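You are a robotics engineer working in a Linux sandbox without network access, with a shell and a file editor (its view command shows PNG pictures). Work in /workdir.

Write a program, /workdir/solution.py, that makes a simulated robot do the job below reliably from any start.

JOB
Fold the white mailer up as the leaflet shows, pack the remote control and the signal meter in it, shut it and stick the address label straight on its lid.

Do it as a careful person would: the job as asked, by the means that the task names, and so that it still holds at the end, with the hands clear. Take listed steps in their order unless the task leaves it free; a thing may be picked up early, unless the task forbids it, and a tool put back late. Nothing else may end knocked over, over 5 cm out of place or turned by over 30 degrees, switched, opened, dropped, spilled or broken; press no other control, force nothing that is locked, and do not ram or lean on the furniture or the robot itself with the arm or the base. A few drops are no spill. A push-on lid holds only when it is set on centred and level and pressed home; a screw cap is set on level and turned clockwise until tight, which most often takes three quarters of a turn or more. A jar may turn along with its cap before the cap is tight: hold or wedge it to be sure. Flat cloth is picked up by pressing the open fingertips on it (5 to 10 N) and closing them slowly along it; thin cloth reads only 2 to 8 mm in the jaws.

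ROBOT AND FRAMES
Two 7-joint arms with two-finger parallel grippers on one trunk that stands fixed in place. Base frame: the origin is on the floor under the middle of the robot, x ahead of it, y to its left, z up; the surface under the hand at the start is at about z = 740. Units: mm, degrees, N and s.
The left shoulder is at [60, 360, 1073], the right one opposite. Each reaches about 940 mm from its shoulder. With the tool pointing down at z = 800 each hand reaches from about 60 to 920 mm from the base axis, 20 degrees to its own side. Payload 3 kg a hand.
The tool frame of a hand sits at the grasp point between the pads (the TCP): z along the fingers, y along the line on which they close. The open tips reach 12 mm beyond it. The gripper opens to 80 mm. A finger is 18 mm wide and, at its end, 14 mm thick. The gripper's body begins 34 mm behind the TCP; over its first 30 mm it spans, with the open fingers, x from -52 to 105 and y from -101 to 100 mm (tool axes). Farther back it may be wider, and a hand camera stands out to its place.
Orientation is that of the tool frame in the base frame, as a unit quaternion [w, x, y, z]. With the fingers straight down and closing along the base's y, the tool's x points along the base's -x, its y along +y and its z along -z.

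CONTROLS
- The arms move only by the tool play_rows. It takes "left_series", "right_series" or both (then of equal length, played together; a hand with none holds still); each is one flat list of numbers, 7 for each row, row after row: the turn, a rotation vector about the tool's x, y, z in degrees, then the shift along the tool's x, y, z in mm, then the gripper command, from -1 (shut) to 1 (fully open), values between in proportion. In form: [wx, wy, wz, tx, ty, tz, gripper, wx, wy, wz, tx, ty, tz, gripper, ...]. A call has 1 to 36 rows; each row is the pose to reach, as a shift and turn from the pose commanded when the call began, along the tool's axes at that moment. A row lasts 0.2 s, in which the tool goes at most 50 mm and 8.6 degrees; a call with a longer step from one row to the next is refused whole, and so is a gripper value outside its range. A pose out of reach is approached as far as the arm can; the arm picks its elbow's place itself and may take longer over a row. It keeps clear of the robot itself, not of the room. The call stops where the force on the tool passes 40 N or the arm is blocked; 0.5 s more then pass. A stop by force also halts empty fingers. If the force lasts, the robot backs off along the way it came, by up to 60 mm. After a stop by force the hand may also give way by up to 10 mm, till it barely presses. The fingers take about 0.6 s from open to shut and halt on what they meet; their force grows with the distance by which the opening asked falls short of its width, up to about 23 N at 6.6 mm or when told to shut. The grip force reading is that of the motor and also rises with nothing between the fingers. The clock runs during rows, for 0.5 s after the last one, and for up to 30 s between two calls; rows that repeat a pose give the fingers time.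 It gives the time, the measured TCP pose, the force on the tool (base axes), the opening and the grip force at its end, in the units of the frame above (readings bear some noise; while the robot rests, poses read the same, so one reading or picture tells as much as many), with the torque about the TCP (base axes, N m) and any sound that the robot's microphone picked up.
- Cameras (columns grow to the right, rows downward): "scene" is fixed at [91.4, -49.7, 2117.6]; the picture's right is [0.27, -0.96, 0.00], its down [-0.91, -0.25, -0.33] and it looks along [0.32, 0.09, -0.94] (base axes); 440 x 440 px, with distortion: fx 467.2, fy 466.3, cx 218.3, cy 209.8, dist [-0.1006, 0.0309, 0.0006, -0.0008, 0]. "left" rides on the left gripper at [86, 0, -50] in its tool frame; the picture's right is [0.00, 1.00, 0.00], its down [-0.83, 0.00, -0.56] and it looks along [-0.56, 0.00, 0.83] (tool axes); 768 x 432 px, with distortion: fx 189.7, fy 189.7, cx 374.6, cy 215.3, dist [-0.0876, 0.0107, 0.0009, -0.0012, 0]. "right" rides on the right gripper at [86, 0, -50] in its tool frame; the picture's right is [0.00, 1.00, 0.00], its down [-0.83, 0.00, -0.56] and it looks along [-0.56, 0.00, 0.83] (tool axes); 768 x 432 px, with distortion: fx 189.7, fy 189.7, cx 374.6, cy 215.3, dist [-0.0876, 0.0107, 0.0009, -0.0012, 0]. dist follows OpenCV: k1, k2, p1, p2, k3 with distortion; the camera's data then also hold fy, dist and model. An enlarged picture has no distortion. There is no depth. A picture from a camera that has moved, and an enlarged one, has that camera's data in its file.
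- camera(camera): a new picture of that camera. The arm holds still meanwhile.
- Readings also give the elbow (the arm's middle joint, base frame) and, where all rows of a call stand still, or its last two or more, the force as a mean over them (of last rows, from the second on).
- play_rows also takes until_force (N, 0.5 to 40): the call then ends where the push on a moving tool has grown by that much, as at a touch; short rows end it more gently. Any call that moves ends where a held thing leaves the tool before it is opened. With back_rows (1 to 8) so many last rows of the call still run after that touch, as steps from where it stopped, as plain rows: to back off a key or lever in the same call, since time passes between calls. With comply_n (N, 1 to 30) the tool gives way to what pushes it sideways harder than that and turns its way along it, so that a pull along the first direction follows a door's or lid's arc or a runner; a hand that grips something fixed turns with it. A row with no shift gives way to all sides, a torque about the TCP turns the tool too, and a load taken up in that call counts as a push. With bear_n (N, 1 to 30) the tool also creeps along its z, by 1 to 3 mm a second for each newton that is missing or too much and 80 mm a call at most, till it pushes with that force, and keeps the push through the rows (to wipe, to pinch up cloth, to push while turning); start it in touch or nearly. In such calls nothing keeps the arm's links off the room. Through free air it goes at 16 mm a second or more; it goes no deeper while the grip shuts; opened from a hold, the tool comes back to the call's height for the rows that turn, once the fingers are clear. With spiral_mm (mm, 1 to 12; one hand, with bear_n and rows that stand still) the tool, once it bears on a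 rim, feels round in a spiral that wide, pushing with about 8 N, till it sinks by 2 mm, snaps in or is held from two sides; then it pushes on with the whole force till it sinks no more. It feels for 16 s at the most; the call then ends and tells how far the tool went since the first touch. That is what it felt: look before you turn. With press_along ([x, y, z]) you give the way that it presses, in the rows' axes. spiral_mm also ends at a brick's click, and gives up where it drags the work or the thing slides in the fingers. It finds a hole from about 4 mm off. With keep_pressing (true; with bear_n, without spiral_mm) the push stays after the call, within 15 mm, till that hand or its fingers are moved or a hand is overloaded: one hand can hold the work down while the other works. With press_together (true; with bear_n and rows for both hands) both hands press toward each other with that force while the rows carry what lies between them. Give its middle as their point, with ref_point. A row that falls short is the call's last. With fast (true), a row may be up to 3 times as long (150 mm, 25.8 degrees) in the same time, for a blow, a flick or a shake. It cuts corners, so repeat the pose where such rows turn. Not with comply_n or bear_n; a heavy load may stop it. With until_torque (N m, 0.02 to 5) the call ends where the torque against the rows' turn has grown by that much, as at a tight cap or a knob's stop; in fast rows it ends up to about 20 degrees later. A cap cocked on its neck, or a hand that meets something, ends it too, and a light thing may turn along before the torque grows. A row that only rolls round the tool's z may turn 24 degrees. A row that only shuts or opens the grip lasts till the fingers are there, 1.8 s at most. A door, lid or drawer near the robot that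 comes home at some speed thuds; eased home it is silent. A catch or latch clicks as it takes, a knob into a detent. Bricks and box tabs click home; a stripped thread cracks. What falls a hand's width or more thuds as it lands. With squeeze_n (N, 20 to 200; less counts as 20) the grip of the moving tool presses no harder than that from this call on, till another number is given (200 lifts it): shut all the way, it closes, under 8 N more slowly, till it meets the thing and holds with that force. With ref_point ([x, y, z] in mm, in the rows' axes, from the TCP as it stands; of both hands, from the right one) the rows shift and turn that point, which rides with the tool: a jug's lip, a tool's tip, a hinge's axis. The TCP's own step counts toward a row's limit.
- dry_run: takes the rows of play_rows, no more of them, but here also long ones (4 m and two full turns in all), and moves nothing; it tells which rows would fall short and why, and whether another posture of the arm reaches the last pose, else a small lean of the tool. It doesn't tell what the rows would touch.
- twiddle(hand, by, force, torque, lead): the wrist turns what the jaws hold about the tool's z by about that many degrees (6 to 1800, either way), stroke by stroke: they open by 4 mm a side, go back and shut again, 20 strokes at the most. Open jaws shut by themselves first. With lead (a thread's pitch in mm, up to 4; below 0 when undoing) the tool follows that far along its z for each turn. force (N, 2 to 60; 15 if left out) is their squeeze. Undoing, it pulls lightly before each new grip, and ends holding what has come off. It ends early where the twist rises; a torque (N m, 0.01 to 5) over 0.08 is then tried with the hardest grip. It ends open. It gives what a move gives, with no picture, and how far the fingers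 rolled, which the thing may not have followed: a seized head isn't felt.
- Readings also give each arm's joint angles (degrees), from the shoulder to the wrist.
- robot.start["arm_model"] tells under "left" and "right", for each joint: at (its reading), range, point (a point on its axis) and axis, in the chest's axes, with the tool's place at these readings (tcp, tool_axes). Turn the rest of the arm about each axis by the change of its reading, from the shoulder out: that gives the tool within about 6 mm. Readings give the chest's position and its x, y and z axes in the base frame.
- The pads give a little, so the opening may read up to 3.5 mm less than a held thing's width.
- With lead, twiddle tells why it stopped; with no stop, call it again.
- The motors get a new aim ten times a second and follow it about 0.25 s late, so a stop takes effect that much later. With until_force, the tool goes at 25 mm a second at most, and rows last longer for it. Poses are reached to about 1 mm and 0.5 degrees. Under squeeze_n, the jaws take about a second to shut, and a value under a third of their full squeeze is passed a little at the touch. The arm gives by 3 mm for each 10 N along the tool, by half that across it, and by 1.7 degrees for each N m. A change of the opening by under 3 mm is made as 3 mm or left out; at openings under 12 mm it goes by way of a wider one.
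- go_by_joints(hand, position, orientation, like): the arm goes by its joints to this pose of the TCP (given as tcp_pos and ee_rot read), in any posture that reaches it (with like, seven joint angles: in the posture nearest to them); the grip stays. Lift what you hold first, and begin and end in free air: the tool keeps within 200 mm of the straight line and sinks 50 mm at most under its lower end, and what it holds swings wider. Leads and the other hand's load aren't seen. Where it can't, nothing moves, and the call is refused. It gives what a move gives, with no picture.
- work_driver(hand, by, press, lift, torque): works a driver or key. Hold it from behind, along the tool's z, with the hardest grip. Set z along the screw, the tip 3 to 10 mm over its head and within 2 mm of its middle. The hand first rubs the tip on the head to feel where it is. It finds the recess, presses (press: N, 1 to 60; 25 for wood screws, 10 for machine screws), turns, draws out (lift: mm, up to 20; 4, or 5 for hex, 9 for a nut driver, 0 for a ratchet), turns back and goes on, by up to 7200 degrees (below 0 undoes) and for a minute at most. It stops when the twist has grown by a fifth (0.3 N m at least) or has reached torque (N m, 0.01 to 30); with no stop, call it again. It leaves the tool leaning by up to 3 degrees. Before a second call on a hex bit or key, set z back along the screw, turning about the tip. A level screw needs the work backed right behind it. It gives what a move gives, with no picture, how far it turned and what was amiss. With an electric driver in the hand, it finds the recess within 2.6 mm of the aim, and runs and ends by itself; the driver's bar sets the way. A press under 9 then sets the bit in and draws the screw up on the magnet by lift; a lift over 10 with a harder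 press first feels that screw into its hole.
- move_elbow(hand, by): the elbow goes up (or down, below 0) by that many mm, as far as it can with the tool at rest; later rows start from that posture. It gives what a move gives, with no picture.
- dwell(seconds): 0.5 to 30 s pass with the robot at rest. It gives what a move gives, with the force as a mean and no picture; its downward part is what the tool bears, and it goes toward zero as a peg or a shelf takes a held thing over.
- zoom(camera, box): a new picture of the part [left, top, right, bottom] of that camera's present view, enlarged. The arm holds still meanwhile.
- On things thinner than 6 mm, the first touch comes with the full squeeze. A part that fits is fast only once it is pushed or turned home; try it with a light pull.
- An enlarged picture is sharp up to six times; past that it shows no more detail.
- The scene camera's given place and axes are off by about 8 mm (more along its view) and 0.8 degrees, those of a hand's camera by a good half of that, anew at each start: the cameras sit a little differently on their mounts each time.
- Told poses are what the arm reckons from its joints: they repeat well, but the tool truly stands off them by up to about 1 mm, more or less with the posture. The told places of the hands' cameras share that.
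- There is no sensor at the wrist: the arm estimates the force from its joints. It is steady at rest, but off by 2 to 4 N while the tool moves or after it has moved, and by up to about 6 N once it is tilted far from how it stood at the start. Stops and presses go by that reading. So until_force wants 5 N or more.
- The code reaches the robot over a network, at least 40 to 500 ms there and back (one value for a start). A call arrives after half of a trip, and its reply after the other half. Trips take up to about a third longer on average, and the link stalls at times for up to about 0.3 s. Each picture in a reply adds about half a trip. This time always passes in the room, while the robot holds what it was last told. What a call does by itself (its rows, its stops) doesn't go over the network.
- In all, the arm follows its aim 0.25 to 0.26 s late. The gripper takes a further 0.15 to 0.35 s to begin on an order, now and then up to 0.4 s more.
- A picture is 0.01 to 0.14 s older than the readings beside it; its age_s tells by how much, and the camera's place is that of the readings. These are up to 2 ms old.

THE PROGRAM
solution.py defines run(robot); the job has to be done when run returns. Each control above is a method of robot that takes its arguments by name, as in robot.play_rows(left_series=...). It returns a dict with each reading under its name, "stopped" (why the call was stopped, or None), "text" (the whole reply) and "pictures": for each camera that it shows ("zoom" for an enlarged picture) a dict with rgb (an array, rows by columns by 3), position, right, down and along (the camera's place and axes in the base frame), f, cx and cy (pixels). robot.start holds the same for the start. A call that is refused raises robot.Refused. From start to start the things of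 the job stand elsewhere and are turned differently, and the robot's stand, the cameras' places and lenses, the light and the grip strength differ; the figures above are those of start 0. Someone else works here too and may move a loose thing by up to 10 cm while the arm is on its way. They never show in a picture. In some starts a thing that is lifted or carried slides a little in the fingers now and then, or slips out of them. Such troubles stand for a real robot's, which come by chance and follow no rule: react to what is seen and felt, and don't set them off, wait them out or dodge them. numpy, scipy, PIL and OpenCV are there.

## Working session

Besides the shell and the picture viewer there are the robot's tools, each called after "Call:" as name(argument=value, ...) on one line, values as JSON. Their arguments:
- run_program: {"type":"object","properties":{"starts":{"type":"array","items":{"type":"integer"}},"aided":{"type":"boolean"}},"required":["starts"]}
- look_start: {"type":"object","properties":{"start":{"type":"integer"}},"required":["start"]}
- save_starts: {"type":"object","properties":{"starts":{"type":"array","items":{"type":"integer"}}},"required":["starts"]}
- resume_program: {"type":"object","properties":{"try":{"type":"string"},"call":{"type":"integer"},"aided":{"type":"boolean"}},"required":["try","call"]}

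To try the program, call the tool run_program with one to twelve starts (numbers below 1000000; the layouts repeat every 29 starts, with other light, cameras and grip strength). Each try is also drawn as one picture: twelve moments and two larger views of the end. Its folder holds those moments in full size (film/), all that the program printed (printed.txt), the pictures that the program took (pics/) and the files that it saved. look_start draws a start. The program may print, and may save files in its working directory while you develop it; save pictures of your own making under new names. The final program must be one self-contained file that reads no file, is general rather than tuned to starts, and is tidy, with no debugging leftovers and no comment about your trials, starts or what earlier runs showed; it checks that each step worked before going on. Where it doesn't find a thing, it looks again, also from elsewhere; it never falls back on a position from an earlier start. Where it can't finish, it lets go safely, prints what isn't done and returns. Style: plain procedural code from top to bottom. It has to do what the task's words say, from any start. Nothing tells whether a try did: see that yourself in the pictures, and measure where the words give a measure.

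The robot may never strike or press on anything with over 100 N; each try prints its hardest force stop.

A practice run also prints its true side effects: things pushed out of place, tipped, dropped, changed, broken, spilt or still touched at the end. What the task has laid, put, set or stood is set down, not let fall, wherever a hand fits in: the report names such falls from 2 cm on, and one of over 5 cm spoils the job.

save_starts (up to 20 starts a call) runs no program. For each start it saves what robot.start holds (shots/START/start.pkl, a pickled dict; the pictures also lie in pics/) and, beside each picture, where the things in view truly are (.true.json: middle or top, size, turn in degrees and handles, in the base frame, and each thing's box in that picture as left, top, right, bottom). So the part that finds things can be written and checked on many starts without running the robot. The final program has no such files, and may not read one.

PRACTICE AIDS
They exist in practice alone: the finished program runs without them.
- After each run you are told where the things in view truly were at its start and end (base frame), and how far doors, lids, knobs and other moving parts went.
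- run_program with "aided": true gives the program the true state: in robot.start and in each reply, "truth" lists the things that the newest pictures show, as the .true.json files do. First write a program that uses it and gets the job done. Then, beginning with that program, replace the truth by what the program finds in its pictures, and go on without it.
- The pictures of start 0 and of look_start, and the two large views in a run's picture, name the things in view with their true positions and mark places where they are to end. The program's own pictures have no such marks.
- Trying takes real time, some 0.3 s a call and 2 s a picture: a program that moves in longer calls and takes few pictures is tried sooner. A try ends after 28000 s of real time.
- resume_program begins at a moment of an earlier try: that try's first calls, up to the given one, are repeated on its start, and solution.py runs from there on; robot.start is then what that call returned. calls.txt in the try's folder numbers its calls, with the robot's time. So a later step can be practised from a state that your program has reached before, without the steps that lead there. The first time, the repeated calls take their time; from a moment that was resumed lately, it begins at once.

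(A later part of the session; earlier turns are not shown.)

View /tmp/end_127.png

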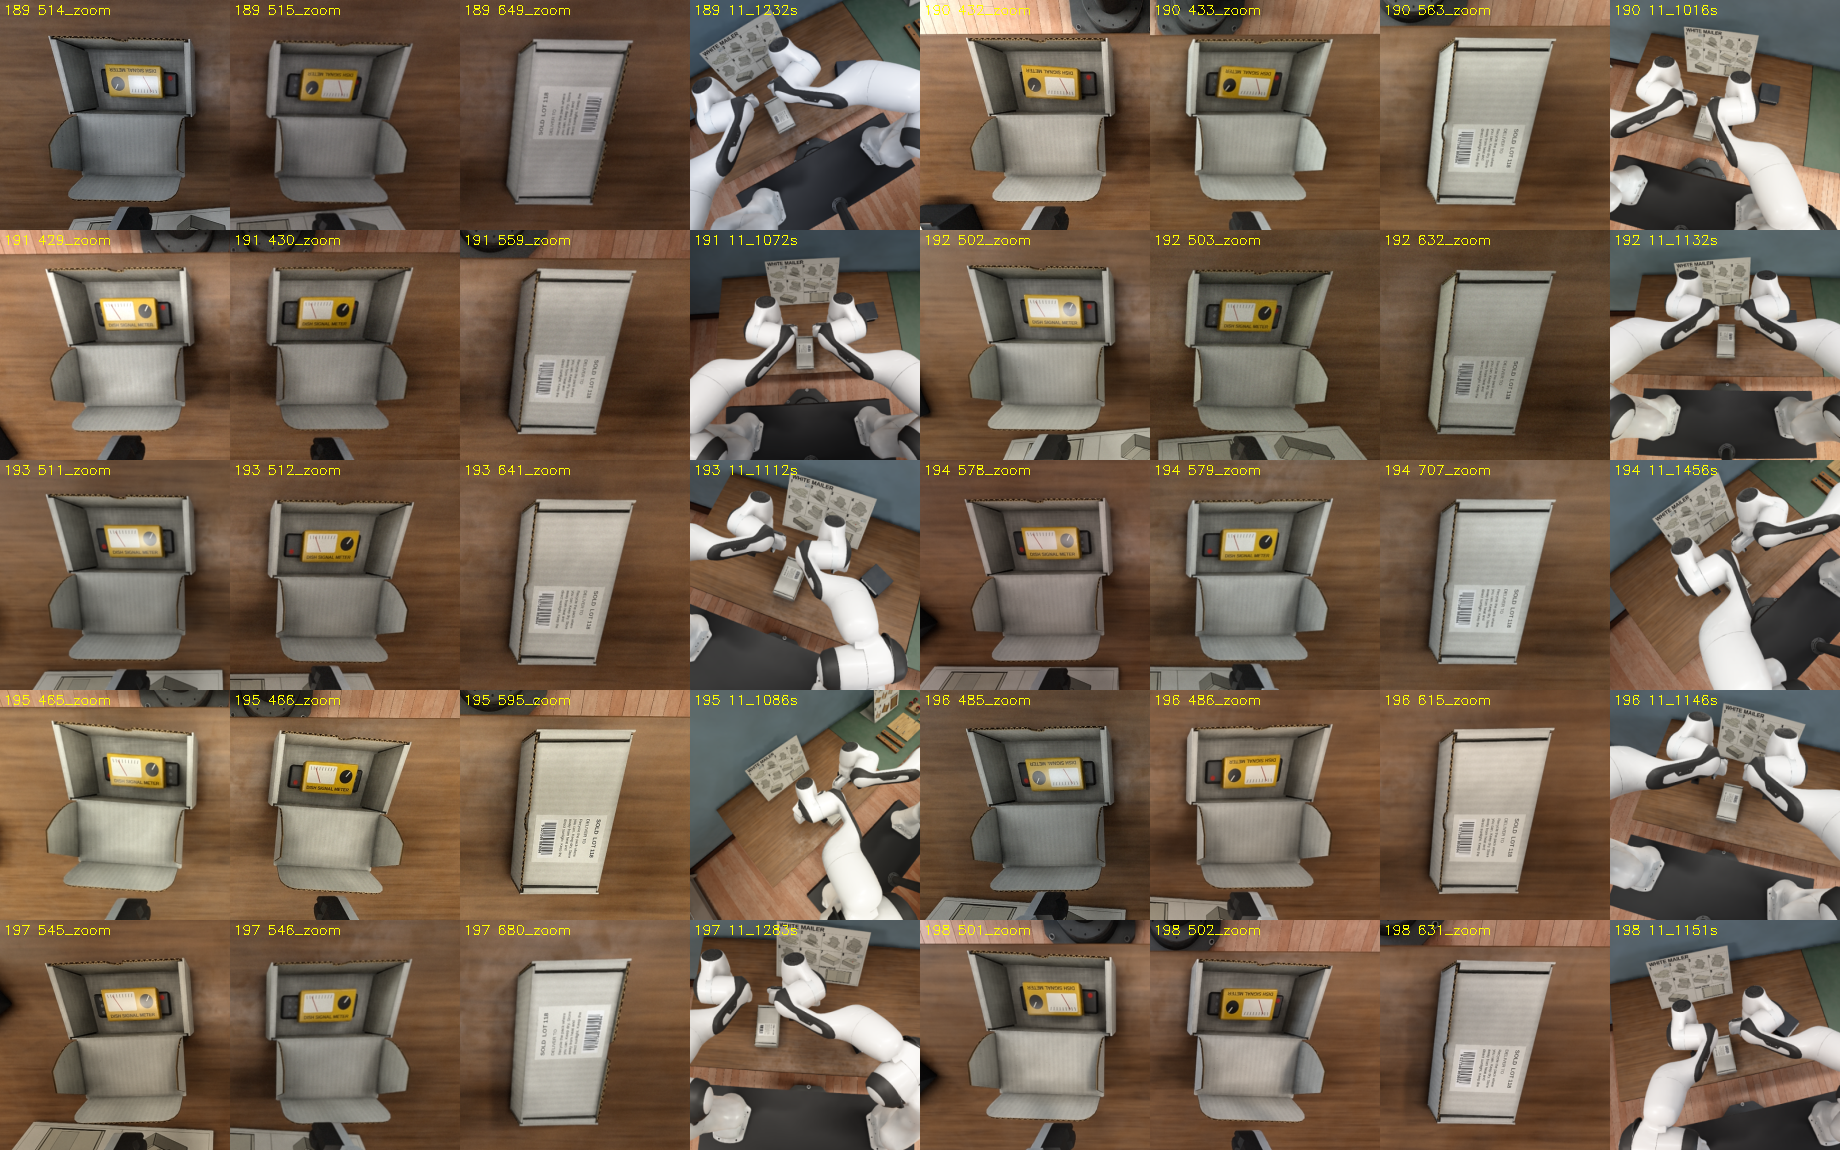

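Call:
run_program(starts=[170,171,172,173,174,175,176,177,178])

```text
start 170: the program ran to its end; ended at 1542 s after 704 calls; force stops 2, the hardest at 40 N; side effects: none; picture: runs/128_start170/film.png
truly, at the start (base frame, mm): white mailer middle [383.0, 167.0, 741.0], turned -126.0 degrees; remote control middle [384.0, 361.0, 748.0], turned -180.0 degrees; white mailer inside top [386.0, 164.0, 743.0], turned -126.0 degrees; signal meter middle [460.0, 481.0, 748.0], turned -10.0 degrees; address label middle [614.0, -254.0, 815.0], turned -119.0 degrees; white mailer right lid wing middle [451.0, -13.0, 741.0], turned to 0.0 degrees (shut 90.0, open 0.0); white mailer tuck flap middle [575.0, 29.0, 741.0], turned to -0.0 degrees (shut 90.0, open 0.0); white mailer lid middle [513.0, 73.0, 741.0], turned to -0.0 degrees (shut 90.0, open 0.0); white mailer right back ear middle [380.0, 27.0, 741.0], turned to 0.0 degrees (shut 90.0, open 0.0); white mailer back wall middle [449.0, 119.0, 741.0], turned to -0.0 degrees (shut 90.0, open 0.0); white mailer left lid wing middle [575.0, 159.0, 741.0], turned to 0.0 degrees (shut 90.0, open 0.0); leaflet middle [796.0, 72.0, 873.0], turned -86.0 degrees; white mailer right outer wall middle [310.0, 65.0, 741.0], turned to -0.0 degrees (shut 90.0, open 0.0); white mailer left back ear middle [515.0, 213.0, 741.0], turned to 0.0 degrees (shut 90.0, open 0.0); white mailer left front ear middle [385.0, 306.0, 741.0], turned to -0.0 degrees (shut 90.0, open 0.0); white mailer right wall top middle [290.0, 38.0, 741.0], turned to -0.0 degrees (shut 90.0, open 0.0)
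truly, at the end (base frame, mm): white mailer middle [447.0, 21.0, 741.0], turned 0.0 degrees; remote control middle [445.0, 24.0, 751.0], turned 179.0 degrees; signal meter middle [446.0, 24.0, 767.0], turned 0.0 degrees; address label middle [470.0, 20.0, 800.0], turned -1.0 degrees; white mailer lid middle [447.0, 21.0, 798.0], turned to 91.5 degrees (shut 90.0, open 0.0); white mailer back wall middle [447.0, 72.0, 771.0], turned to 91.1 degrees (shut 90.0, open 0.0); white mailer right wall top middle [540.0, 20.0, 800.0], turned to 92.7 degrees (shut 90.0, open 0.0); white mailer front wall middle [447.0, -31.0, 771.0], turned to 89.3 degrees (shut 90.0, open 0.0); white mailer tuck flap middle [447.0, -28.0, 770.0], turned to 88.1 degrees (shut 90.0, open 0.0); white mailer right back ear middle [540.0, 49.0, 769.0], turned to 89.5 degrees (shut 90.0, open 0.0); white mailer right front ear middle [539.0, -9.0, 770.0], turned to 89.4 degrees (shut 90.0, open 0.0); white mailer right lid wing middle [531.0, 21.0, 777.0], turned to 90.1 degrees (shut 90.0, open 0.0); white mailer right inner wall middle [536.0, 20.0, 772.0], turned to 86.6 degrees (shut 90.0, open 0.0); white mailer left wall top middle [354.0, 22.0, 800.0], turned to 93.9 degrees (shut 90.0, open 0.0); white mailer right outer wall middle [543.0, 20.0, 771.0], turned to 89.5 degrees (shut 90.0, open 0.0); white mailer left front ear middle [354.0, -8.0, 770.0], turned to 89.4 degrees (shut 90.0, open 0.0)
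truly, parts that move: white mailer right lid wing turns from 90 (shut) to 0 (open) degrees: 0 at the start, 0 to 152.1 on the way, 90.1 at the end; white mailer tuck flap turns from 90 (shut) to 0 (open) degrees: -0 at the start, -0 to 113 on the way, 88.1 at the end; white mailer lid turns from 90 (shut) to 0 (open) degrees: -0 at the start, -140 to 91.5 on the way, 91.5 at the end; white mailer right back ear turns from 90 (shut) to 0 (open) degrees: 0 at the start, -44.1 to 148.2 on the way, 89.5 at the end; white mailer back wall turns from 90 (shut) to 0 (open) degrees: -0 at the start, -0 to 150.8 on the way, 91.1 at the end; white mailer left lid wing turns from 90 (shut) to 0 (open) degrees: 0 at the start, 0 to 152.3 on the way, 90 at the end; white mailer right outer wall turns from 90 (shut) to 0 (open) degrees: -0 at the start, -0 to 90.5 on the way, 89.5 at the end; white mailer left back ear turns from 90 (shut) to 0 (open) degrees: 0 at the start, -44.1 to 148.1 on the way, 89.5 at the end
Trouble: a flap slipped off the finger
Trouble: a flap slipped off the finger
Trouble: the side wall did not roll over the ears
Trouble: the remote slipped out of the fingers
Trouble: the meter slipped out of the fingers
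The mailer is folded, packed, shut and labelled.

start 171: the program ran to its end; ended at 1148 s after 581 calls; force stops 1, the hardest at 40 N; side effects: none; picture: runs/128_start171/film.png
truly, at the start (base frame, mm): white mailer middle [448.0, 74.0, 741.0], turned 135.0 degrees; remote control middle [331.0, 466.0, 748.0], turned -35.0 degrees; white mailer inside top [445.0, 71.0, 743.0], turned 135.0 degrees; signal meter middle [471.0, 259.0, 748.0], turned -35.0 degrees; address label middle [602.0, -282.0, 815.0], turned -87.0 degrees; white mailer left back ear middle [473.0, -63.0, 741.0], turned to 0.0 degrees (shut 90.0, open 0.0); white mailer left outer wall middle [536.0, -15.0, 741.0], turned to -0.0 degrees (shut 90.0, open 0.0); white mailer left wall top middle [560.0, -38.0, 741.0], turned to -0.0 degrees (shut 90.0, open 0.0); white mailer left inner wall middle [582.0, -61.0, 741.0], turned to -0.0 degrees (shut 90.0, open 0.0); white mailer left lid wing middle [409.0, -114.0, 741.0], turned to 0.0 degrees (shut 90.0, open 0.0); white mailer back wall middle [390.0, 17.0, 741.0], turned to -0.0 degrees (shut 90.0, open 0.0); white mailer left front ear middle [585.0, 49.0, 741.0], turned to -0.0 degrees (shut 90.0, open 0.0); white mailer lid middle [334.0, -39.0, 741.0], turned to -0.0 degrees (shut 90.0, open 0.0); white mailer front wall middle [505.0, 131.0, 741.0], turned to 0.0 degrees (shut 90.0, open 0.0); white mailer tuck flap middle [281.0, -92.0, 741.0], turned to -0.0 degrees (shut 90.0, open 0.0); white mailer right back ear middle [311.0, 100.0, 741.0], turned to 0.0 degrees (shut 90.0, open 0.0)
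truly, at the end (base frame, mm): signal meter middle [436.0, 22.0, 767.0], turned -1.0 degrees; address label middle [457.0, 19.0, 800.0], turned 0.0 degrees; white mailer lid middle [433.0, 20.0, 798.0], turned to 91.5 degrees (shut 90.0, open 0.0); white mailer back wall middle [434.0, 70.0, 771.0], turned to 91.1 degrees (shut 90.0, open 0.0); white mailer right wall top middle [526.0, 18.0, 800.0], turned to 92.9 degrees (shut 90.0, open 0.0); white mailer front wall middle [433.0, -33.0, 771.0], turned to 89.3 degrees (shut 90.0, open 0.0); white mailer tuck flap middle [433.0, -30.0, 770.0], turned to 88.0 degrees (shut 90.0, open 0.0); white mailer right front ear middle [526.0, -11.0, 770.0], turned to 89.4 degrees (shut 90.0, open 0.0); white mailer right lid wing middle [518.0, 20.0, 777.0], turned to 89.0 degrees (shut 90.0, open 0.0); white mailer right inner wall middle [522.0, 19.0, 771.0], turned to 86.4 degrees (shut 90.0, open 0.0); white mailer left wall top middle [341.0, 20.0, 800.0], turned to 93.8 degrees (shut 90.0, open 0.0); white mailer right outer wall middle [529.0, 18.0, 771.0], turned to 89.5 degrees (shut 90.0, open 0.0); white mailer left lid wing middle [349.0, 21.0, 777.0], turned to 89.1 degrees (shut 90.0, open 0.0); white mailer left front ear middle [340.0, -9.0, 770.0], turned to 89.4 degrees (shut 90.0, open 0.0); white mailer left inner wall middle [344.0, 20.0, 771.0], turned to 85.5 degrees (shut 90.0, open 0.0); white mailer left outer wall middle [337.0, 20.0, 771.0], turned to 89.6 degrees (shut 90.0, open 0.0)
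truly, parts that move: white mailer left back ear turns from 90 (shut) to 0 (open) degrees: 0 at the start, -49.5 to 147.5 on the way, 89.5 at the end; white mailer left outer wall turns from 90 (shut) to 0 (open) degrees: -0 at the start, -0.2 to 90.5 on the way, 89.6 at the end; white mailer left wall top turns from 90 (shut) to 0 (open) degrees: -0 at the start, -0.4 to 98.7 on the way, 93.8 at the end; white mailer left inner wall turns from 90 (shut) to 0 (open) degrees: -0 at the start, -0 to 109.9 on the way, 85.5 at the end; white mailer left lid wing turns from 90 (shut) to 0 (open) degrees: 0 at the start, 0 to 150.8 on the way, 89.1 at the end; white mailer back wall turns from 90 (shut) to 0 (open) degrees: -0 at the start, -0 to 152.7 on the way, 91.1 at the end; white mailer left front ear turns from 90 (shut) to 0 (open) degrees: -0 at the start, -37.3 to 143.5 on the way, 89.4 at the end; white mailer lid turns from 90 (shut) to 0 (open) degrees: -0 at the start, -140 to 91.5 on the way, 91.5 at the end
The mailer is folded, packed, shut and labelled.

start 172: the program ran to its end; ended at 1109 s after 555 calls; force stops 0; side effects: none; picture: runs/128_start172/film.png
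truly, at the start (base frame, mm): white mailer middle [530.0, 48.0, 741.0], turned 120.0 degrees; remote control middle [557.0, 291.0, 748.0], turned 170.0 degrees; white mailer inside top [526.0, 46.0, 743.0], turned 120.0 degrees; signal meter middle [607.0, 410.0, 748.0], turned -75.0 degrees; address label middle [679.0, -301.0, 815.0], turned -77.0 degrees; white mailer left back ear middle [518.0, -91.0, 741.0], turned to 0.0 degrees (shut 90.0, open 0.0); white mailer left lid wing middle [444.0, -124.0, 741.0], turned to 0.0 degrees (shut 90.0, open 0.0); white mailer left outer wall middle [593.0, -60.0, 741.0], turned to -0.0 degrees (shut 90.0, open 0.0); white mailer left wall top middle [609.0, -89.0, 741.0], turned to -0.0 degrees (shut 90.0, open 0.0); white mailer back wall middle [459.0, 8.0, 741.0], turned to -0.0 degrees (shut 90.0, open 0.0); white mailer left inner wall middle [625.0, -116.0, 741.0], turned to -0.0 degrees (shut 90.0, open 0.0); white mailer lid middle [391.0, -32.0, 741.0], turned to -0.0 degrees (shut 90.0, open 0.0); white mailer right front ear middle [541.0, 188.0, 741.0], turned to -0.0 degrees (shut 90.0, open 0.0); white mailer left front ear middle [656.0, -11.0, 741.0], turned to -0.0 degrees (shut 90.0, open 0.0); white mailer tuck flap middle [325.0, -70.0, 741.0], turned to -0.0 degrees (shut 90.0, open 0.0); white mailer right inner wall middle [434.0, 213.0, 741.0], turned to -0.0 degrees (shut 90.0, open 0.0)
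truly, at the end (base frame, mm): signal meter middle [446.0, 18.0, 767.0], turned -1.0 degrees; address label middle [469.0, 12.0, 800.0], turned -1.0 degrees; white mailer lid middle [447.0, 14.0, 798.0], turned to 91.5 degrees (shut 90.0, open 0.0); white mailer back wall middle [447.0, 64.0, 771.0], turned to 91.2 degrees (shut 90.0, open 0.0); white mailer front wall middle [446.0, -39.0, 771.0], turned to 89.3 degrees (shut 90.0, open 0.0); white mailer right wall top middle [540.0, 13.0, 800.0], turned to 91.9 degrees (shut 90.0, open 0.0); white mailer tuck flap middle [446.0, -35.0, 770.0], turned to 88.1 degrees (shut 90.0, open 0.0); white mailer right lid wing middle [532.0, 14.0, 777.0], turned to 89.5 degrees (shut 90.0, open 0.0); white mailer right inner wall middle [536.0, 13.0, 772.0], turned to 87.4 degrees (shut 90.0, open 0.0); white mailer left wall top middle [354.0, 14.0, 800.0], turned to 93.5 degrees (shut 90.0, open 0.0); white mailer right outer wall middle [543.0, 13.0, 771.0], turned to 89.5 degrees (shut 90.0, open 0.0); white mailer left front ear middle [354.0, -15.0, 770.0], turned to 89.4 degrees (shut 90.0, open 0.0); white mailer left lid wing middle [362.0, 15.0, 777.0], turned to 89.0 degrees (shut 90.0, open 0.0); white mailer left inner wall middle [358.0, 14.0, 771.0], turned to 85.8 degrees (shut 90.0, open 0.0); white mailer left outer wall middle [351.0, 14.0, 771.0], turned to 89.5 degrees (shut 90.0, open 0.0); label feeder middle [719.0, -292.0, 777.0], turned -77.0 degrees
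truly, parts that move: white mailer left back ear turns from 90 (shut) to 0 (open) degrees: 0 at the start, -39.2 to 148.2 on the way, 89.5 at the end; white mailer left lid wing turns from 90 (shut) to 0 (open) degrees: 0 at the start, 0 to 150.9 on the way, 89 at the end; white mailer left outer wall turns from 90 (shut) to 0 (open) degrees: -0 at the start, -0 to 90.4 on the way, 89.5 at the end; white mailer left wall top turns from 90 (shut) to 0 (open) degrees: -0 at the start, -0.4 to 98.3 on the way, 93.5 at the end; white mailer back wall turns from 90 (shut) to 0 (open) degrees: -0 at the start, -0 to 149.5 on the way, 91.2 at the end; white mailer left inner wall turns from 90 (shut) to 0 (open) degrees: -0 at the start, -0 to 110.2 on the way, 85.8 at the end; white mailer lid turns from 90 (shut) to 0 (open) degrees: -0 at the start, -140 to 91.5 on the way, 91.5 at the end; white mailer right front ear turns from 90 (shut) to 0 (open) degrees: -0 at the start, -33.4 to 144.8 on the way, 89.4 at the end
The mailer is folded, packed, shut and labelled.

start 173: the program ran to its end; ended at 1213 s after 532 calls; force stops 0; side effects: none; picture: runs/128_start173/film.png
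truly, at the start (base frame, mm): white mailer middle [527.0, 98.0, 741.0], turned 108.0 degrees; remote control middle [541.0, 389.0, 748.0], turned -55.0 degrees; white mailer inside top [524.0, 97.0, 743.0], turned 108.0 degrees; signal meter middle [719.0, 380.0, 748.0], turned 51.0 degrees; address label middle [716.0, -306.0, 815.0], turned -106.0 degrees; white mailer left back ear middle [488.0, -36.0, 741.0], turned to 0.0 degrees (shut 90.0, open 0.0); white mailer left inner wall middle [587.0, -83.0, 741.0], turned to -0.0 degrees (shut 90.0, open 0.0); white mailer left wall top middle [577.0, -52.0, 741.0], turned to -0.0 degrees (shut 90.0, open 0.0); white mailer left outer wall middle [567.0, -21.0, 741.0], turned to -0.0 degrees (shut 90.0, open 0.0); white mailer left lid wing middle [408.0, -53.0, 741.0], turned to 0.0 degrees (shut 90.0, open 0.0); white mailer right inner wall middle [468.0, 279.0, 741.0], turned to 0.0 degrees (shut 90.0, open 0.0); white mailer right wall top middle [478.0, 248.0, 741.0], turned to -0.0 degrees (shut 90.0, open 0.0); white mailer left front ear middle [639.0, 14.0, 741.0], turned to -0.0 degrees (shut 90.0, open 0.0); white mailer right front ear middle [567.0, 232.0, 741.0], turned to -0.0 degrees (shut 90.0, open 0.0); white mailer right outer wall middle [488.0, 217.0, 741.0], turned to -0.0 degrees (shut 90.0, open 0.0); white mailer back wall middle [450.0, 73.0, 741.0], turned to -0.0 degrees (shut 90.0, open 0.0)
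truly, at the end (base frame, mm): signal meter middle [471.0, 15.0, 767.0], turned -179.0 degrees; address label middle [493.0, 13.0, 800.0], turned -1.0 degrees; white mailer lid middle [470.0, 14.0, 798.0], turned to 91.5 degrees (shut 90.0, open 0.0); white mailer back wall middle [470.0, 64.0, 771.0], turned to 91.1 degrees (shut 90.0, open 0.0); white mailer front wall middle [469.0, -39.0, 771.0], turned to 89.3 degrees (shut 90.0, open 0.0); white mailer right wall top middle [563.0, 12.0, 800.0], turned to 93.8 degrees (shut 90.0, open 0.0); white mailer tuck flap middle [469.0, -36.0, 770.0], turned to 88.1 degrees (shut 90.0, open 0.0); white mailer right lid wing middle [554.0, 14.0, 777.0], turned to 90.8 degrees (shut 90.0, open 0.0); white mailer right inner wall middle [559.0, 12.0, 771.0], turned to 85.5 degrees (shut 90.0, open 0.0); white mailer left wall top middle [377.0, 14.0, 800.0], turned to 93.8 degrees (shut 90.0, open 0.0); white mailer right outer wall middle [566.0, 12.0, 771.0], turned to 89.5 degrees (shut 90.0, open 0.0); white mailer left front ear middle [377.0, -15.0, 770.0], turned to 89.4 degrees (shut 90.0, open 0.0); white mailer left lid wing middle [385.0, 15.0, 777.0], turned to 89.2 degrees (shut 90.0, open 0.0); white mailer left inner wall middle [381.0, 14.0, 771.0], turned to 85.5 degrees (shut 90.0, open 0.0); white mailer left outer wall middle [374.0, 14.0, 771.0], turned to 89.6 degrees (shut 90.0, open 0.0); label feeder middle [756.0, -317.0, 777.0], turned -106.0 degrees
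truly, parts that move: white mailer left back ear turns from 90 (shut) to 0 (open) degrees: 0 at the start, -46.6 to 147.7 on the way, 89.5 at the end; white mailer left inner wall turns from 90 (shut) to 0 (open) degrees: -0 at the start, -0 to 110.6 on the way, 85.5 at the end; white mailer left wall top turns from 90 (shut) to 0 (open) degrees: -0 at the start, -0.4 to 98.4 on the way, 93.8 at the end; white mailer left outer wall turns from 90 (shut) to 0 (open) degrees: -0 at the start, -0.4 to 90.4 on the way, 89.6 at the end; white mailer left lid wing turns from 90 (shut) to 0 (open) degrees: 0 at the start, 0 to 150.8 on the way, 89.2 at the end; white mailer right inner wall turns from 90 (shut) to 0 (open) degrees: 0 at the start, -0.6 to 111.5 on the way, 85.5 at the end; white mailer right wall top turns from 90 (shut) to 0 (open) degrees: -0 at the start, -0.4 to 94 on the way, 93.8 at the end; white mailer left front ear turns from 90 (shut) to 0 (open) degrees: -0 at the start, -31.7 to 143.9 on the way, 89.4 at the end
The mailer is folded, packed, shut and labelled.

start 174: the program ran to its end; ended at 1106 s after 537 calls; force stops 1, the hardest at 40 N; side effects: none; picture: runs/128_start174/film.png
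truly, at the start (base frame, mm): white mailer middle [458.0, -12.0, 741.0], turned -79.0 degrees; remote control middle [485.0, 488.0, 748.0], turned -155.0 degrees; white mailer inside top [462.0, -11.0, 743.0], turned -79.0 degrees; signal meter middle [632.0, 238.0, 748.0], turned -94.0 degrees; address label middle [621.0, -303.0, 815.0], turned -112.0 degrees; white mailer right wall top middle [489.0, -167.0, 741.0], turned to -0.0 degrees (shut 90.0, open 0.0); white mailer right inner wall middle [495.0, -198.0, 741.0], turned to -0.0 degrees (shut 90.0, open 0.0); white mailer right outer wall middle [482.0, -135.0, 741.0], turned to -0.0 degrees (shut 90.0, open 0.0); white mailer right back ear middle [558.0, -109.0, 741.0], turned to 0.0 degrees (shut 90.0, open 0.0); white mailer right front ear middle [402.0, -140.0, 741.0], turned to -0.0 degrees (shut 90.0, open 0.0); white mailer left lid wing middle [596.0, 123.0, 741.0], turned to 0.0 degrees (shut 90.0, open 0.0); white mailer right lid wing middle [636.0, -85.0, 741.0], turned to 0.0 degrees (shut 90.0, open 0.0); label feeder middle [659.0, -318.0, 777.0], turned -112.0 degrees; white mailer left back ear middle [514.0, 116.0, 741.0], turned to 0.0 degrees (shut 90.0, open 0.0); white mailer left inner wall middle [422.0, 175.0, 741.0], turned to -0.0 degrees (shut 90.0, open 0.0); white mailer back wall middle [538.0, 4.0, 741.0], turned to -0.0 degrees (shut 90.0, open 0.0)
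truly, at the end (base frame, mm): white mailer inside top [469.0, 16.0, 743.0], turned 0.0 degrees; signal meter middle [471.0, 15.0, 767.0], turned -1.0 degrees; address label middle [491.0, 12.0, 800.0], turned 0.0 degrees; white mailer lid middle [469.0, 12.0, 798.0], turned to 91.5 degrees (shut 90.0, open 0.0); white mailer back wall middle [469.0, 63.0, 771.0], turned to 91.1 degrees (shut 90.0, open 0.0); white mailer right wall top middle [562.0, 12.0, 801.0], turned to 90.3 degrees (shut 90.0, open 0.0); white mailer front wall middle [469.0, -40.0, 771.0], turned to 89.3 degrees (shut 90.0, open 0.0); white mailer tuck flap middle [469.0, -37.0, 770.0], turned to 88.1 degrees (shut 90.0, open 0.0); white mailer right lid wing middle [554.0, 13.0, 777.0], turned to 89.9 degrees (shut 90.0, open 0.0); white mailer right inner wall middle [558.0, 12.0, 772.0], turned to 89.0 degrees (shut 90.0, open 0.0); white mailer right outer wall middle [565.0, 12.0, 771.0], turned to 89.5 degrees (shut 90.0, open 0.0); white mailer left wall top middle [377.0, 12.0, 800.0], turned to 93.8 degrees (shut 90.0, open 0.0); white mailer left front ear middle [377.0, -17.0, 770.0], turned to 89.4 degrees (shut 90.0, open 0.0); white mailer left lid wing middle [385.0, 13.0, 777.0], turned to 89.2 degrees (shut 90.0, open 0.0); white mailer left inner wall middle [380.0, 12.0, 771.0], turned to 85.5 degrees (shut 90.0, open 0.0); white mailer left outer wall middle [373.0, 12.0, 771.0], turned to 89.5 degrees (shut 90.0, open 0.0)
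truly, parts that move: white mailer right wall top turns from 90 (shut) to 0 (open) degrees: -0 at the start, -0.5 to 90.6 on the way, 90.3 at the end; white mailer right inner wall turns from 90 (shut) to 0 (open) degrees: -0 at the start, -0 to 115.3 on the way, 89 at the end; white mailer right outer wall turns from 90 (shut) to 0 (open) degrees: -0 at the start, -0.1 to 90.5 on the way, 89.5 at the end; white mailer right back ear turns from 90 (shut) to 0 (open) degrees: 0 at the start, -40.5 to 147.3 on the way, 89.5 at the end; white mailer right front ear turns from 90 (shut) to 0 (open) degrees: -0 at the start, -28.4 to 144.1 on the way, 89.4 at the end; white mailer left lid wing turns from 90 (shut) to 0 (open) degrees: 0 at the start, 0 to 150.9 on the way, 89.2 at the end; white mailer right lid wing turns from 90 (shut) to 0 (open) degrees: 0 at the start, 0 to 152.7 on the way, 89.9 at the end; white mailer left back ear turns from 90 (shut) to 0 (open) degrees: 0 at the start, -40.5 to 147.7 on the way, 89.5 at the end
Trouble: a move was stopped: stopped in row 16 (left hand): the force on the tool passed its limit at 40 N (the readings are from after the stop); the commanded pose is now the measured one
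The mailer is folded, packed, shut and labelled.

start 175: the program ran to its end; ended at 1164 s after 579 calls; force stops 1, the hardest at 48 N; side effects: none; picture: runs/128_start175/film.png
truly, at the start (base frame, mm): white mailer middle [376.0, -50.0, 741.0], turned -88.0 degrees; remote control middle [443.0, 286.0, 748.0], turned -112.0 degrees; white mailer inside top [380.0, -50.0, 743.0], turned -88.0 degrees; signal meter middle [667.0, 295.0, 748.0], turned -174.0 degrees; address label middle [560.0, -399.0, 815.0], turned -82.0 degrees; white mailer right back ear middle [459.0, -163.0, 741.0], turned to 0.0 degrees (shut 90.0, open 0.0); white mailer right inner wall middle [381.0, -240.0, 741.0], turned to -0.0 degrees (shut 90.0, open 0.0); white mailer right wall top middle [380.0, -208.0, 741.0], turned to -0.0 degrees (shut 90.0, open 0.0); white mailer right outer wall middle [379.0, -175.0, 741.0], turned to -0.0 degrees (shut 90.0, open 0.0); white mailer right lid wing middle [540.0, -152.0, 741.0], turned to 0.0 degrees (shut 90.0, open 0.0); label feeder middle [601.0, -393.0, 777.0], turned -82.0 degrees; white mailer right front ear middle [300.0, -167.0, 741.0], turned to -0.0 degrees (shut 90.0, open 0.0); white mailer back wall middle [457.0, -48.0, 741.0], turned to -0.0 degrees (shut 90.0, open 0.0); white mailer lid middle [537.0, -46.0, 741.0], turned to -0.0 degrees (shut 90.0, open 0.0); white mailer front wall middle [295.0, -52.0, 741.0], turned to 0.0 degrees (shut 90.0, open 0.0); white mailer left lid wing middle [534.0, 60.0, 741.0], turned to 0.0 degrees (shut 90.0, open 0.0)
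truly, at the end (base frame, mm): signal meter middle [445.0, -3.0, 767.0], turned 0.0 degrees; address label middle [469.0, -4.0, 800.0], turned 0.0 degrees; white mailer lid middle [446.0, -3.0, 798.0], turned to 91.5 degrees (shut 90.0, open 0.0); white mailer back wall middle [446.0, 47.0, 771.0], turned to 91.1 degrees (shut 90.0, open 0.0); white mailer right wall top middle [539.0, -3.0, 800.0], turned to 92.7 degrees (shut 90.0, open 0.0); white mailer front wall middle [446.0, -55.0, 771.0], turned to 89.3 degrees (shut 90.0, open 0.0); white mailer tuck flap middle [446.0, -52.0, 770.0], turned to 88.0 degrees (shut 90.0, open 0.0); white mailer right lid wing middle [531.0, -2.0, 777.0], turned to 90.1 degrees (shut 90.0, open 0.0); white mailer right inner wall middle [535.0, -3.0, 772.0], turned to 86.6 degrees (shut 90.0, open 0.0); white mailer right outer wall middle [542.0, -3.0, 771.0], turned to 89.5 degrees (shut 90.0, open 0.0); white mailer left wall top middle [354.0, -4.0, 800.0], turned to 93.8 degrees (shut 90.0, open 0.0); white mailer left front ear middle [354.0, -33.0, 770.0], turned to 89.4 degrees (shut 90.0, open 0.0); white mailer left lid wing middle [362.0, -2.0, 777.0], turned to 89.4 degrees (shut 90.0, open 0.0); white mailer left inner wall middle [357.0, -4.0, 771.0], turned to 85.5 degrees (shut 90.0, open 0.0); white mailer left outer wall middle [350.0, -4.0, 771.0], turned to 89.5 degrees (shut 90.0, open 0.0); leaflet middle [790.0, -65.0, 873.0], turned -85.0 degrees
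truly, parts that move: white mailer right back ear turns from 90 (shut) to 0 (open) degrees: 0 at the start, -44.1 to 147.6 on the way, 89.5 at the end; white mailer right inner wall turns from 90 (shut) to 0 (open) degrees: -0 at the start, -0 to 111.4 on the way, 86.6 at the end; white mailer right wall top turns from 90 (shut) to 0 (open) degrees: -0 at the start, -0.4 to 93 on the way, 92.7 at the end; white mailer right outer wall turns from 90 (shut) to 0 (open) degrees: -0 at the start, -0 to 90.5 on the way, 89.5 at the end; white mailer right lid wing turns from 90 (shut) to 0 (open) degrees: 0 at the start, 0 to 152.9 on the way, 90.1 at the end; white mailer right front ear turns from 90 (shut) to 0 (open) degrees: -0 at the start, -36.4 to 143.4 on the way, 89.4 at the end; white mailer back wall turns from 90 (shut) to 0 (open) degrees: -0 at the start, -0 to 150.8 on the way, 91.1 at the end; white mailer lid turns from 90 (shut) to 0 (open) degrees: -0 at the start, -140 to 91.5 on the way, 91.5 at the end
Trouble: the meter slipped out of the fingers
The mailer is folded, packed, shut and labelled.

start 176: the program ran to its end; ended at 1013 s after 502 calls; force stops 0; side effects: none; picture: runs/128_start176/film.png
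truly, at the start (base frame, mm): white mailer middle [526.0, 139.0, 741.0], turned -89.0 degrees; remote control middle [548.0, 489.0, 748.0], turned 56.0 degrees; white mailer inside top [530.0, 139.0, 743.0], turned -89.0 degrees; signal meter middle [679.0, 461.0, 748.0], turned 164.0 degrees; address label middle [754.0, -183.0, 815.0], turned -80.0 degrees; white mailer right inner wall middle [531.0, -51.0, 741.0], turned to -0.0 degrees (shut 90.0, open 0.0); white mailer right wall top middle [530.0, -19.0, 741.0], turned to -0.0 degrees (shut 90.0, open 0.0); white mailer right back ear middle [609.0, 26.0, 741.0], turned to 0.0 degrees (shut 90.0, open 0.0); white mailer right outer wall middle [530.0, 14.0, 741.0], turned to -0.0 degrees (shut 90.0, open 0.0); white mailer left inner wall middle [522.0, 329.0, 741.0], turned to -0.0 degrees (shut 90.0, open 0.0); label feeder middle [794.0, -176.0, 777.0], turned -80.0 degrees; white mailer right lid wing middle [690.0, 37.0, 741.0], turned to 0.0 degrees (shut 90.0, open 0.0); white mailer left wall top middle [522.0, 297.0, 741.0], turned to -0.0 degrees (shut 90.0, open 0.0); white mailer right front ear middle [450.0, 22.0, 741.0], turned to -0.0 degrees (shut 90.0, open 0.0); white mailer left outer wall middle [523.0, 265.0, 741.0], turned to -0.0 degrees (shut 90.0, open 0.0); white mailer left front ear middle [444.0, 252.0, 741.0], turned to -0.0 degrees (shut 90.0, open 0.0)
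truly, at the end (base frame, mm): signal meter middle [513.0, 19.0, 767.0], turned 178.0 degrees; address label middle [541.0, 15.0, 800.0], turned 0.0 degrees; white mailer lid middle [520.0, 15.0, 798.0], turned to 91.5 degrees (shut 90.0, open 0.0); white mailer back wall middle [520.0, 66.0, 771.0], turned to 91.2 degrees (shut 90.0, open 0.0); white mailer front wall middle [520.0, -37.0, 771.0], turned to 89.3 degrees (shut 90.0, open 0.0); white mailer right wall top middle [613.0, 15.0, 800.0], turned to 92.2 degrees (shut 90.0, open 0.0); white mailer tuck flap middle [520.0, -34.0, 770.0], turned to 88.1 degrees (shut 90.0, open 0.0); white mailer right lid wing middle [605.0, 16.0, 777.0], turned to 89.8 degrees (shut 90.0, open 0.0); white mailer right inner wall middle [609.0, 15.0, 772.0], turned to 87.1 degrees (shut 90.0, open 0.0); white mailer left wall top middle [427.0, 15.0, 800.0], turned to 93.6 degrees (shut 90.0, open 0.0); white mailer right outer wall middle [616.0, 15.0, 771.0], turned to 89.5 degrees (shut 90.0, open 0.0); white mailer left front ear middle [427.0, -14.0, 770.0], turned to 89.4 degrees (shut 90.0, open 0.0); white mailer left lid wing middle [435.0, 17.0, 777.0], turned to 89.5 degrees (shut 90.0, open 0.0); white mailer left inner wall middle [431.0, 15.0, 771.0], turned to 85.7 degrees (shut 90.0, open 0.0); white mailer left outer wall middle [424.0, 15.0, 771.0], turned to 89.5 degrees (shut 90.0, open 0.0); label feeder middle [794.0, -176.0, 777.0], turned -80.0 degrees
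truly, parts that move: white mailer right inner wall turns from 90 (shut) to 0 (open) degrees: -0 at the start, -0 to 111.7 on the way, 87.1 at the end; white mailer right wall top turns from 90 (shut) to 0 (open) degrees: -0 at the start, -0.4 to 92.4 on the way, 92.2 at the end; white mailer right back ear turns from 90 (shut) to 0 (open) degrees: 0 at the start, -48.5 to 147.6 on the way, 89.5 at the end; white mailer right outer wall turns from 90 (shut) to 0 (open) degrees: -0 at the start, -0 to 90.5 on the way, 89.5 at the end; white mailer left inner wall turns from 90 (shut) to 0 (open) degrees: -0 at the start, -0 to 111.1 on the way, 85.7 at the end; white mailer right lid wing turns from 90 (shut) to 0 (open) degrees: 0 at the start, 0 to 151.8 on the way, 89.8 at the end; white mailer left wall top turns from 90 (shut) to 0 (open) degrees: -0 at the start, -0.4 to 94 on the way, 93.6 at the end; white mailer right front ear turns from 90 (shut) to 0 (open) degrees: -0 at the start, -34.3 to 143.5 on the way, 89.4 at the end
The mailer is folded, packed, shut and labelled.

start 177: the program ran to its end; ended at 1169 s after 542 calls; force stops 1, the hardest at 43 N; side effects: none; picture: runs/128_start177/film.png
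truly, at the start (base frame, mm): white mailer middle [506.0, 157.0, 741.0], turned -72.0 degrees; remote control middle [634.0, 424.0, 748.0], turned 76.0 degrees; white mailer inside top [510.0, 158.0, 743.0], turned -72.0 degrees; signal meter middle [753.0, 358.0, 748.0], turned 175.0 degrees; address label middle [709.0, -274.0, 815.0], turned -88.0 degrees; white mailer right front ear middle [465.0, 23.0, 741.0], turned to -0.0 degrees (shut 90.0, open 0.0); white mailer right inner wall middle [564.0, -24.0, 741.0], turned to -0.0 degrees (shut 90.0, open 0.0); white mailer right wall top middle [555.0, 7.0, 741.0], turned to -0.0 degrees (shut 90.0, open 0.0); white mailer right outer wall middle [544.0, 38.0, 741.0], turned to -0.0 degrees (shut 90.0, open 0.0); white mailer left inner wall middle [447.0, 338.0, 741.0], turned to -0.0 degrees (shut 90.0, open 0.0); white mailer left wall top middle [457.0, 308.0, 741.0], turned to -0.0 degrees (shut 90.0, open 0.0); white mailer right back ear middle [617.0, 72.0, 741.0], turned to 0.0 degrees (shut 90.0, open 0.0); white mailer front wall middle [429.0, 132.0, 741.0], turned to 0.0 degrees (shut 90.0, open 0.0); white mailer left outer wall middle [467.0, 277.0, 741.0], turned to -0.0 degrees (shut 90.0, open 0.0); white mailer left back ear middle [546.0, 291.0, 741.0], turned to 0.0 degrees (shut 90.0, open 0.0); white mailer left front ear middle [395.0, 242.0, 741.0], turned to -0.0 degrees (shut 90.0, open 0.0)
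truly, at the end (base frame, mm): white mailer middle [519.0, -47.0, 741.0], turned -3.0 degrees; remote control middle [516.0, -46.0, 751.0], turned 179.0 degrees; address label middle [709.0, -274.0, 815.0], turned -88.0 degrees; white mailer tuck flap middle [517.0, -80.0, 858.0], turned to 93.6 degrees (shut 90.0, open 0.0); white mailer lid middle [520.0, -29.0, 838.0], turned to 39.5 degrees (shut 90.0, open 0.0); white mailer right lid wing middle [603.0, -50.0, 825.0], turned to 90.0 degrees (shut 90.0, open 0.0); white mailer right wall top middle [611.0, -52.0, 800.0], turned to 93.4 degrees (shut 90.0, open 0.0); white mailer back wall middle [522.0, 4.0, 771.0], turned to 91.1 degrees (shut 90.0, open 0.0); white mailer front wall middle [516.0, -99.0, 771.0], turned to 89.3 degrees (shut 90.0, open 0.0); white mailer left lid wing middle [435.0, -41.0, 825.0], turned to 90.0 degrees (shut 90.0, open 0.0); white mailer right inner wall middle [608.0, -52.0, 771.0], turned to 85.9 degrees (shut 90.0, open 0.0); white mailer right outer wall middle [615.0, -52.0, 771.0], turned to 89.5 degrees (shut 90.0, open 0.0); white mailer left wall top middle [426.0, -42.0, 800.0], turned to 93.8 degrees (shut 90.0, open 0.0); white mailer left front ear middle [425.0, -72.0, 770.0], turned to 89.4 degrees (shut 90.0, open 0.0); white mailer left inner wall middle [430.0, -42.0, 771.0], turned to 85.5 degrees (shut 90.0, open 0.0); white mailer left outer wall middle [423.0, -42.0, 771.0], turned to 89.5 degrees (shut 90.0, open 0.0)
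truly, parts that move: white mailer right front ear turns from 90 (shut) to 0 (open) degrees: -0 at the start, -33.2 to 143.4 on the way, 89.4 at the end; white mailer right inner wall turns from 90 (shut) to 0 (open) degrees: -0 at the start, -0 to 110.8 on the way, 85.9 at the end; white mailer right wall top turns from 90 (shut) to 0 (open) degrees: -0 at the start, -0.4 to 93.7 on the way, 93.4 at the end; white mailer right outer wall turns from 90 (shut) to 0 (open) degrees: -0 at the start, -0.8 to 90.5 on the way, 89.5 at the end; white mailer left inner wall turns from 90 (shut) to 0 (open) degrees: -0 at the start, -0 to 109.5 on the way, 85.5 at the end; white mailer left wall top turns from 90 (shut) to 0 (open) degrees: -0 at the start, -0.4 to 98.2 on the way, 93.8 at the end; white mailer right back ear turns from 90 (shut) to 0 (open) degrees: 0 at the start, -47.4 to 147.5 on the way, 89.5 at the end; white mailer front wall turns from 90 (shut) to 0 (open) degrees: 0 at the start, 0 to 149.9 on the way, 89.3 at the end
Trouble: a move was stopped: stopped in row 26 (right hand): the force on the tool passed its limit at 43 N (the readings are from after the stop); the commanded pose is now the measured one
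Trouble: shutting the lid failed
Not done: shutting it, labelling it

start 178: the program ran to its end; ended at 1346 s after 558 calls; force stops 0; side effects: none; picture: runs/128_start178/film.png
truly, at the start (base frame, mm): white mailer middle [472.0, -112.0, 741.0], turned -117.0 degrees; remote control middle [515.0, 335.0, 748.0], turned 50.0 degrees; white mailer inside top [476.0, -114.0, 743.0], turned -117.0 degrees; signal meter middle [653.0, 264.0, 748.0], turned -165.0 degrees; address label middle [686.0, -390.0, 815.0], turned -91.0 degrees; white mailer right lid wing middle [568.0, -279.0, 741.0], turned to 0.0 degrees (shut 90.0, open 0.0); white mailer back wall middle [545.0, -148.0, 741.0], turned to -0.0 degrees (shut 90.0, open 0.0); white mailer right back ear middle [492.0, -250.0, 741.0], turned to 0.0 degrees (shut 90.0, open 0.0); white mailer lid middle [616.0, -184.0, 741.0], turned to -0.0 degrees (shut 90.0, open 0.0); white mailer tuck flap middle [683.0, -218.0, 741.0], turned to -0.0 degrees (shut 90.0, open 0.0); white mailer right outer wall middle [416.0, -224.0, 741.0], turned to -0.0 degrees (shut 90.0, open 0.0); white mailer right wall top middle [401.0, -253.0, 741.0], turned to -0.0 degrees (shut 90.0, open 0.0); white mailer left lid wing middle [663.0, -90.0, 741.0], turned to 0.0 degrees (shut 90.0, open 0.0); white mailer left back ear middle [595.0, -45.0, 741.0], turned to 0.0 degrees (shut 90.0, open 0.0); white mailer right inner wall middle [386.0, -282.0, 741.0], turned to -0.0 degrees (shut 90.0, open 0.0); white mailer right front ear middle [349.0, -179.0, 741.0], turned to -0.0 degrees (shut 90.0, open 0.0)
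truly, at the end (base frame, mm): signal meter middle [449.0, 6.0, 767.0], turned 0.0 degrees; address label middle [468.0, 3.0, 800.0], turned 0.0 degrees; white mailer lid middle [445.0, 5.0, 798.0], turned to 91.5 degrees (shut 90.0, open 0.0); white mailer back wall middle [445.0, 55.0, 771.0], turned to 91.1 degrees (shut 90.0, open 0.0); white mailer front wall middle [444.0, -48.0, 771.0], turned to 89.3 degrees (shut 90.0, open 0.0); white mailer right wall top middle [537.0, 4.0, 800.0], turned to 92.7 degrees (shut 90.0, open 0.0); white mailer tuck flap middle [445.0, -45.0, 770.0], turned to 88.1 degrees (shut 90.0, open 0.0); white mailer right lid wing middle [529.0, 5.0, 777.0], turned to 89.8 degrees (shut 90.0, open 0.0); white mailer right inner wall middle [533.0, 4.0, 772.0], turned to 86.6 degrees (shut 90.0, open 0.0); white mailer right outer wall middle [541.0, 4.0, 771.0], turned to 89.5 degrees (shut 90.0, open 0.0); white mailer left wall top middle [352.0, 4.0, 800.0], turned to 93.8 degrees (shut 90.0, open 0.0); white mailer left front ear middle [352.0, -25.0, 770.0], turned to 89.4 degrees (shut 90.0, open 0.0); white mailer left lid wing middle [360.0, 5.0, 777.0], turned to 89.7 degrees (shut 90.0, open 0.0); white mailer left inner wall middle [356.0, 4.0, 771.0], turned to 85.5 degrees (shut 90.0, open 0.0); white mailer left outer wall middle [349.0, 4.0, 771.0], turned to 89.5 degrees (shut 90.0, open 0.0); leaflet middle [861.0, -58.0, 873.0], turned -91.0 degrees
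truly, parts that move: white mailer right lid wing turns from 90 (shut) to 0 (open) degrees: 0 at the start, 0 to 152.5 on the way, 89.8 at the end; white mailer back wall turns from 90 (shut) to 0 (open) degrees: -0 at the start, -0 to 149.6 on the way, 91.1 at the end; white mailer right back ear turns from 90 (shut) to 0 (open) degrees: 0 at the start, -39.4 to 147.2 on the way, 89.5 at the end; white mailer lid turns from 90 (shut) to 0 (open) degrees: -0 at the start, -140 to 91.5 on the way, 91.5 at the end; white mailer tuck flap turns from 90 (shut) to 0 (open) degrees: -0 at the start, -0 to 114.9 on the way, 88.1 at the end; white mailer right outer wall turns from 90 (shut) to 0 (open) degrees: -0 at the start, -0.5 to 90.5 on the way, 89.5 at the end; white mailer right wall top turns from 90 (shut) to 0 (open) degrees: -0 at the start, -0.4 to 93 on the way, 92.7 at the end; white mailer left lid wing turns from 90 (shut) to 0 (open) degrees: 0 at the start, 0 to 151.3 on the way, 89.7 at the end
The mailer is folded, packed, shut and labelled.
```

```bash
cd /workdir && ls runs/128_start177/ && tail -135 runs/128_start177/calls.txt | cut -c1-130 | head -75; ls runs/128_start177/pics | grep png | tail -60 | tr '\n' ' '; cat mk.py
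```

```text
calls.txt
film
film.png
pics
printed.txt
solution.py
408 827.8 s play_rows
409 834.4 s play_rows
410 838.1 s dwell
411 839.1 s play_rows
412 841.1 s play_rows
413 842.6 s play_rows
414 844.9 s play_rows
415 847.5 s dwell
416 849.1 s play_rows
417 851.2 s play_rows
418 855.9 s dwell
419 860.1 s play_rows
420 861.7 s play_rows
421 866.0 s go_by_joints
422 870.5 s go_by_joints
423 872.1 s play_rows
424 872.3 s zoom
425 872.5 s zoom
426 877.7 s go_by_joints
427 879.2 s go_by_joints
428 880.4 s play_rows
429 881.7 s play_rows
430 886.9 s play_rows
431 888.6 s play_rows
432 889.8 s play_rows
433 894.4 s play_rows
434 900.6 s play_rows
435 902.1 s play_rows
436 905.1 s play_rows
437 906.6 s play_rows
438 908.0 s go_by_joints
439 912.3 s go_by_joints
440 914.3 s play_rows
441 914.5 s zoom
442 914.7 s zoom
443 916.6 s go_by_joints
444 917.5 s go_by_joints
445 918.8 s play_rows
446 918.9 s camera
447 919.2 s camera
448 923.5 s go_by_joints
449 924.5 s go_by_joints
450 925.7 s play_rows
451 925.9 s zoom
452 926.1 s zoom
453 931.3 s go_by_joints
454 932.7 s go_by_joints
455 934.0 s play_rows
456 935.2 s play_rows
457 940.5 s play_rows
458 942.1 s play_rows
459 943.4 s play_rows
460 949.2 s play_rows
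461 955.9 s play_rows
462 958.5 s dwell
463 962.4 s play_rows
464 964.0 s play_rows
465 965.1 s play_rows
466 966.6 s go_by_joints
467 970.9 s go_by_joints
468 973.0 s play_rows
469 973.1 s zoom
470 973.4 s zoom
471 978.6 s go_by_joints
472 979.9 s go_by_joints
473 981.2 s play_rows
474 982.4 s play_rows
475 987.9 s play_rows
476 989.5 s play_rows
477 990.8 s play_rows
478 996.6 s play_rows
479 1003.3 s play_rows
480 1006.0 s dwell
481 1009.8 s play_rows
482 1011.5 s play_rows
013_zoom.png 014_zoom.png 016_zoom.png 017_zoom.png 020_zoom.png 021_zoom.png 042_zoom.png 043_zoom.png 093_zoom.png 094_zoom.png 135_zoom.png 136_zoom.png 166_zoom.png 167_zoom.png 199_zoom.png 200_zoom.png 237_zoom.png 238_zoom.png 275_zoom.png 276_zoom.png 326_zoom.png 327_zoom.png 382_zoom.png 383_zoom.png 387_left.png 388_zoom.png 390_left.png 391_zoom.png 407_zoom.png 408_zoom.png 409_zoom.png 410_zoom.png 414_left.png 415_zoom.png 417_left.png 418_zoom.png 434_zoom.png 435_zoom.png 436_zoom.png 437_zoom.png 452_zoom.png 453_zoom.png 476_zoom.png 477_zoom.png 494_zoom.png 495_zoom.png 499_left.png 500_right.png 504_zoom.png 505_zoom.png 523_zoom.png 524_zoom.png 542_zoom.png 543_zoom.png 561_zoom.png 562_zoom.png 580_zoom.png 581_zoom.png 599_zoom.png 600_zoom.png """mk.py [final] [stop=K] [resume=RUN:K] [call=N exp=FILE] [keep=0] [joints=1]"""
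import sys,glob,base64,zlib,pickle,os
o=dict(a.split('=') if '=' in a else (a,1) for a in sys.argv[1:])
s=''.join(open(f).read() for f in sorted(glob.glob('/workdir/src/[a-h]_*.py')))
if 'final' not in o:
    s+=open('/workdir/dev/debug.py').read()
    s+=f"\nSTOP={o.get('stop',99)}\nKEEP={o.get('keep',1)}\nJOINTS={o.get('joints',0)}\nRESUME=None\n"
    if 'resume' in o:
        r,k=o['resume'].split(':'); d=(glob.glob(f'/workdir/runs/{r}') or glob.glob(f'/workdir/runs/{r}*'))[0]
        st=pickle.load(open(f'{d}/state{int(k):02d}.pkl','rb'))
        if 'call' in o:
            st['n']=int(o['call'])
            if os.path.exists(d+'/snap.pkl'):
                sn=pickle.loads(pickle.load(open(d+'/snap.pkl','rb'))[st['n']]); st['world'].update(sn['world']); st['arm'].update(sn['arm']); st['exact']=True
        s+=f"RESUME=pickle.loads(zlib.decompress(base64.b64decode({base64.b64encode(zlib.compress(pickle.dumps(st)))!r})))\n"
        print(d.split('/')[-1],'call',st['n'])
    for k in ('extra','exp'):
        if k in o: s+=open(o[k]).read()
open('/workdir/solution.py','w').write(s)
compile(s,'solution.py','exec')
```

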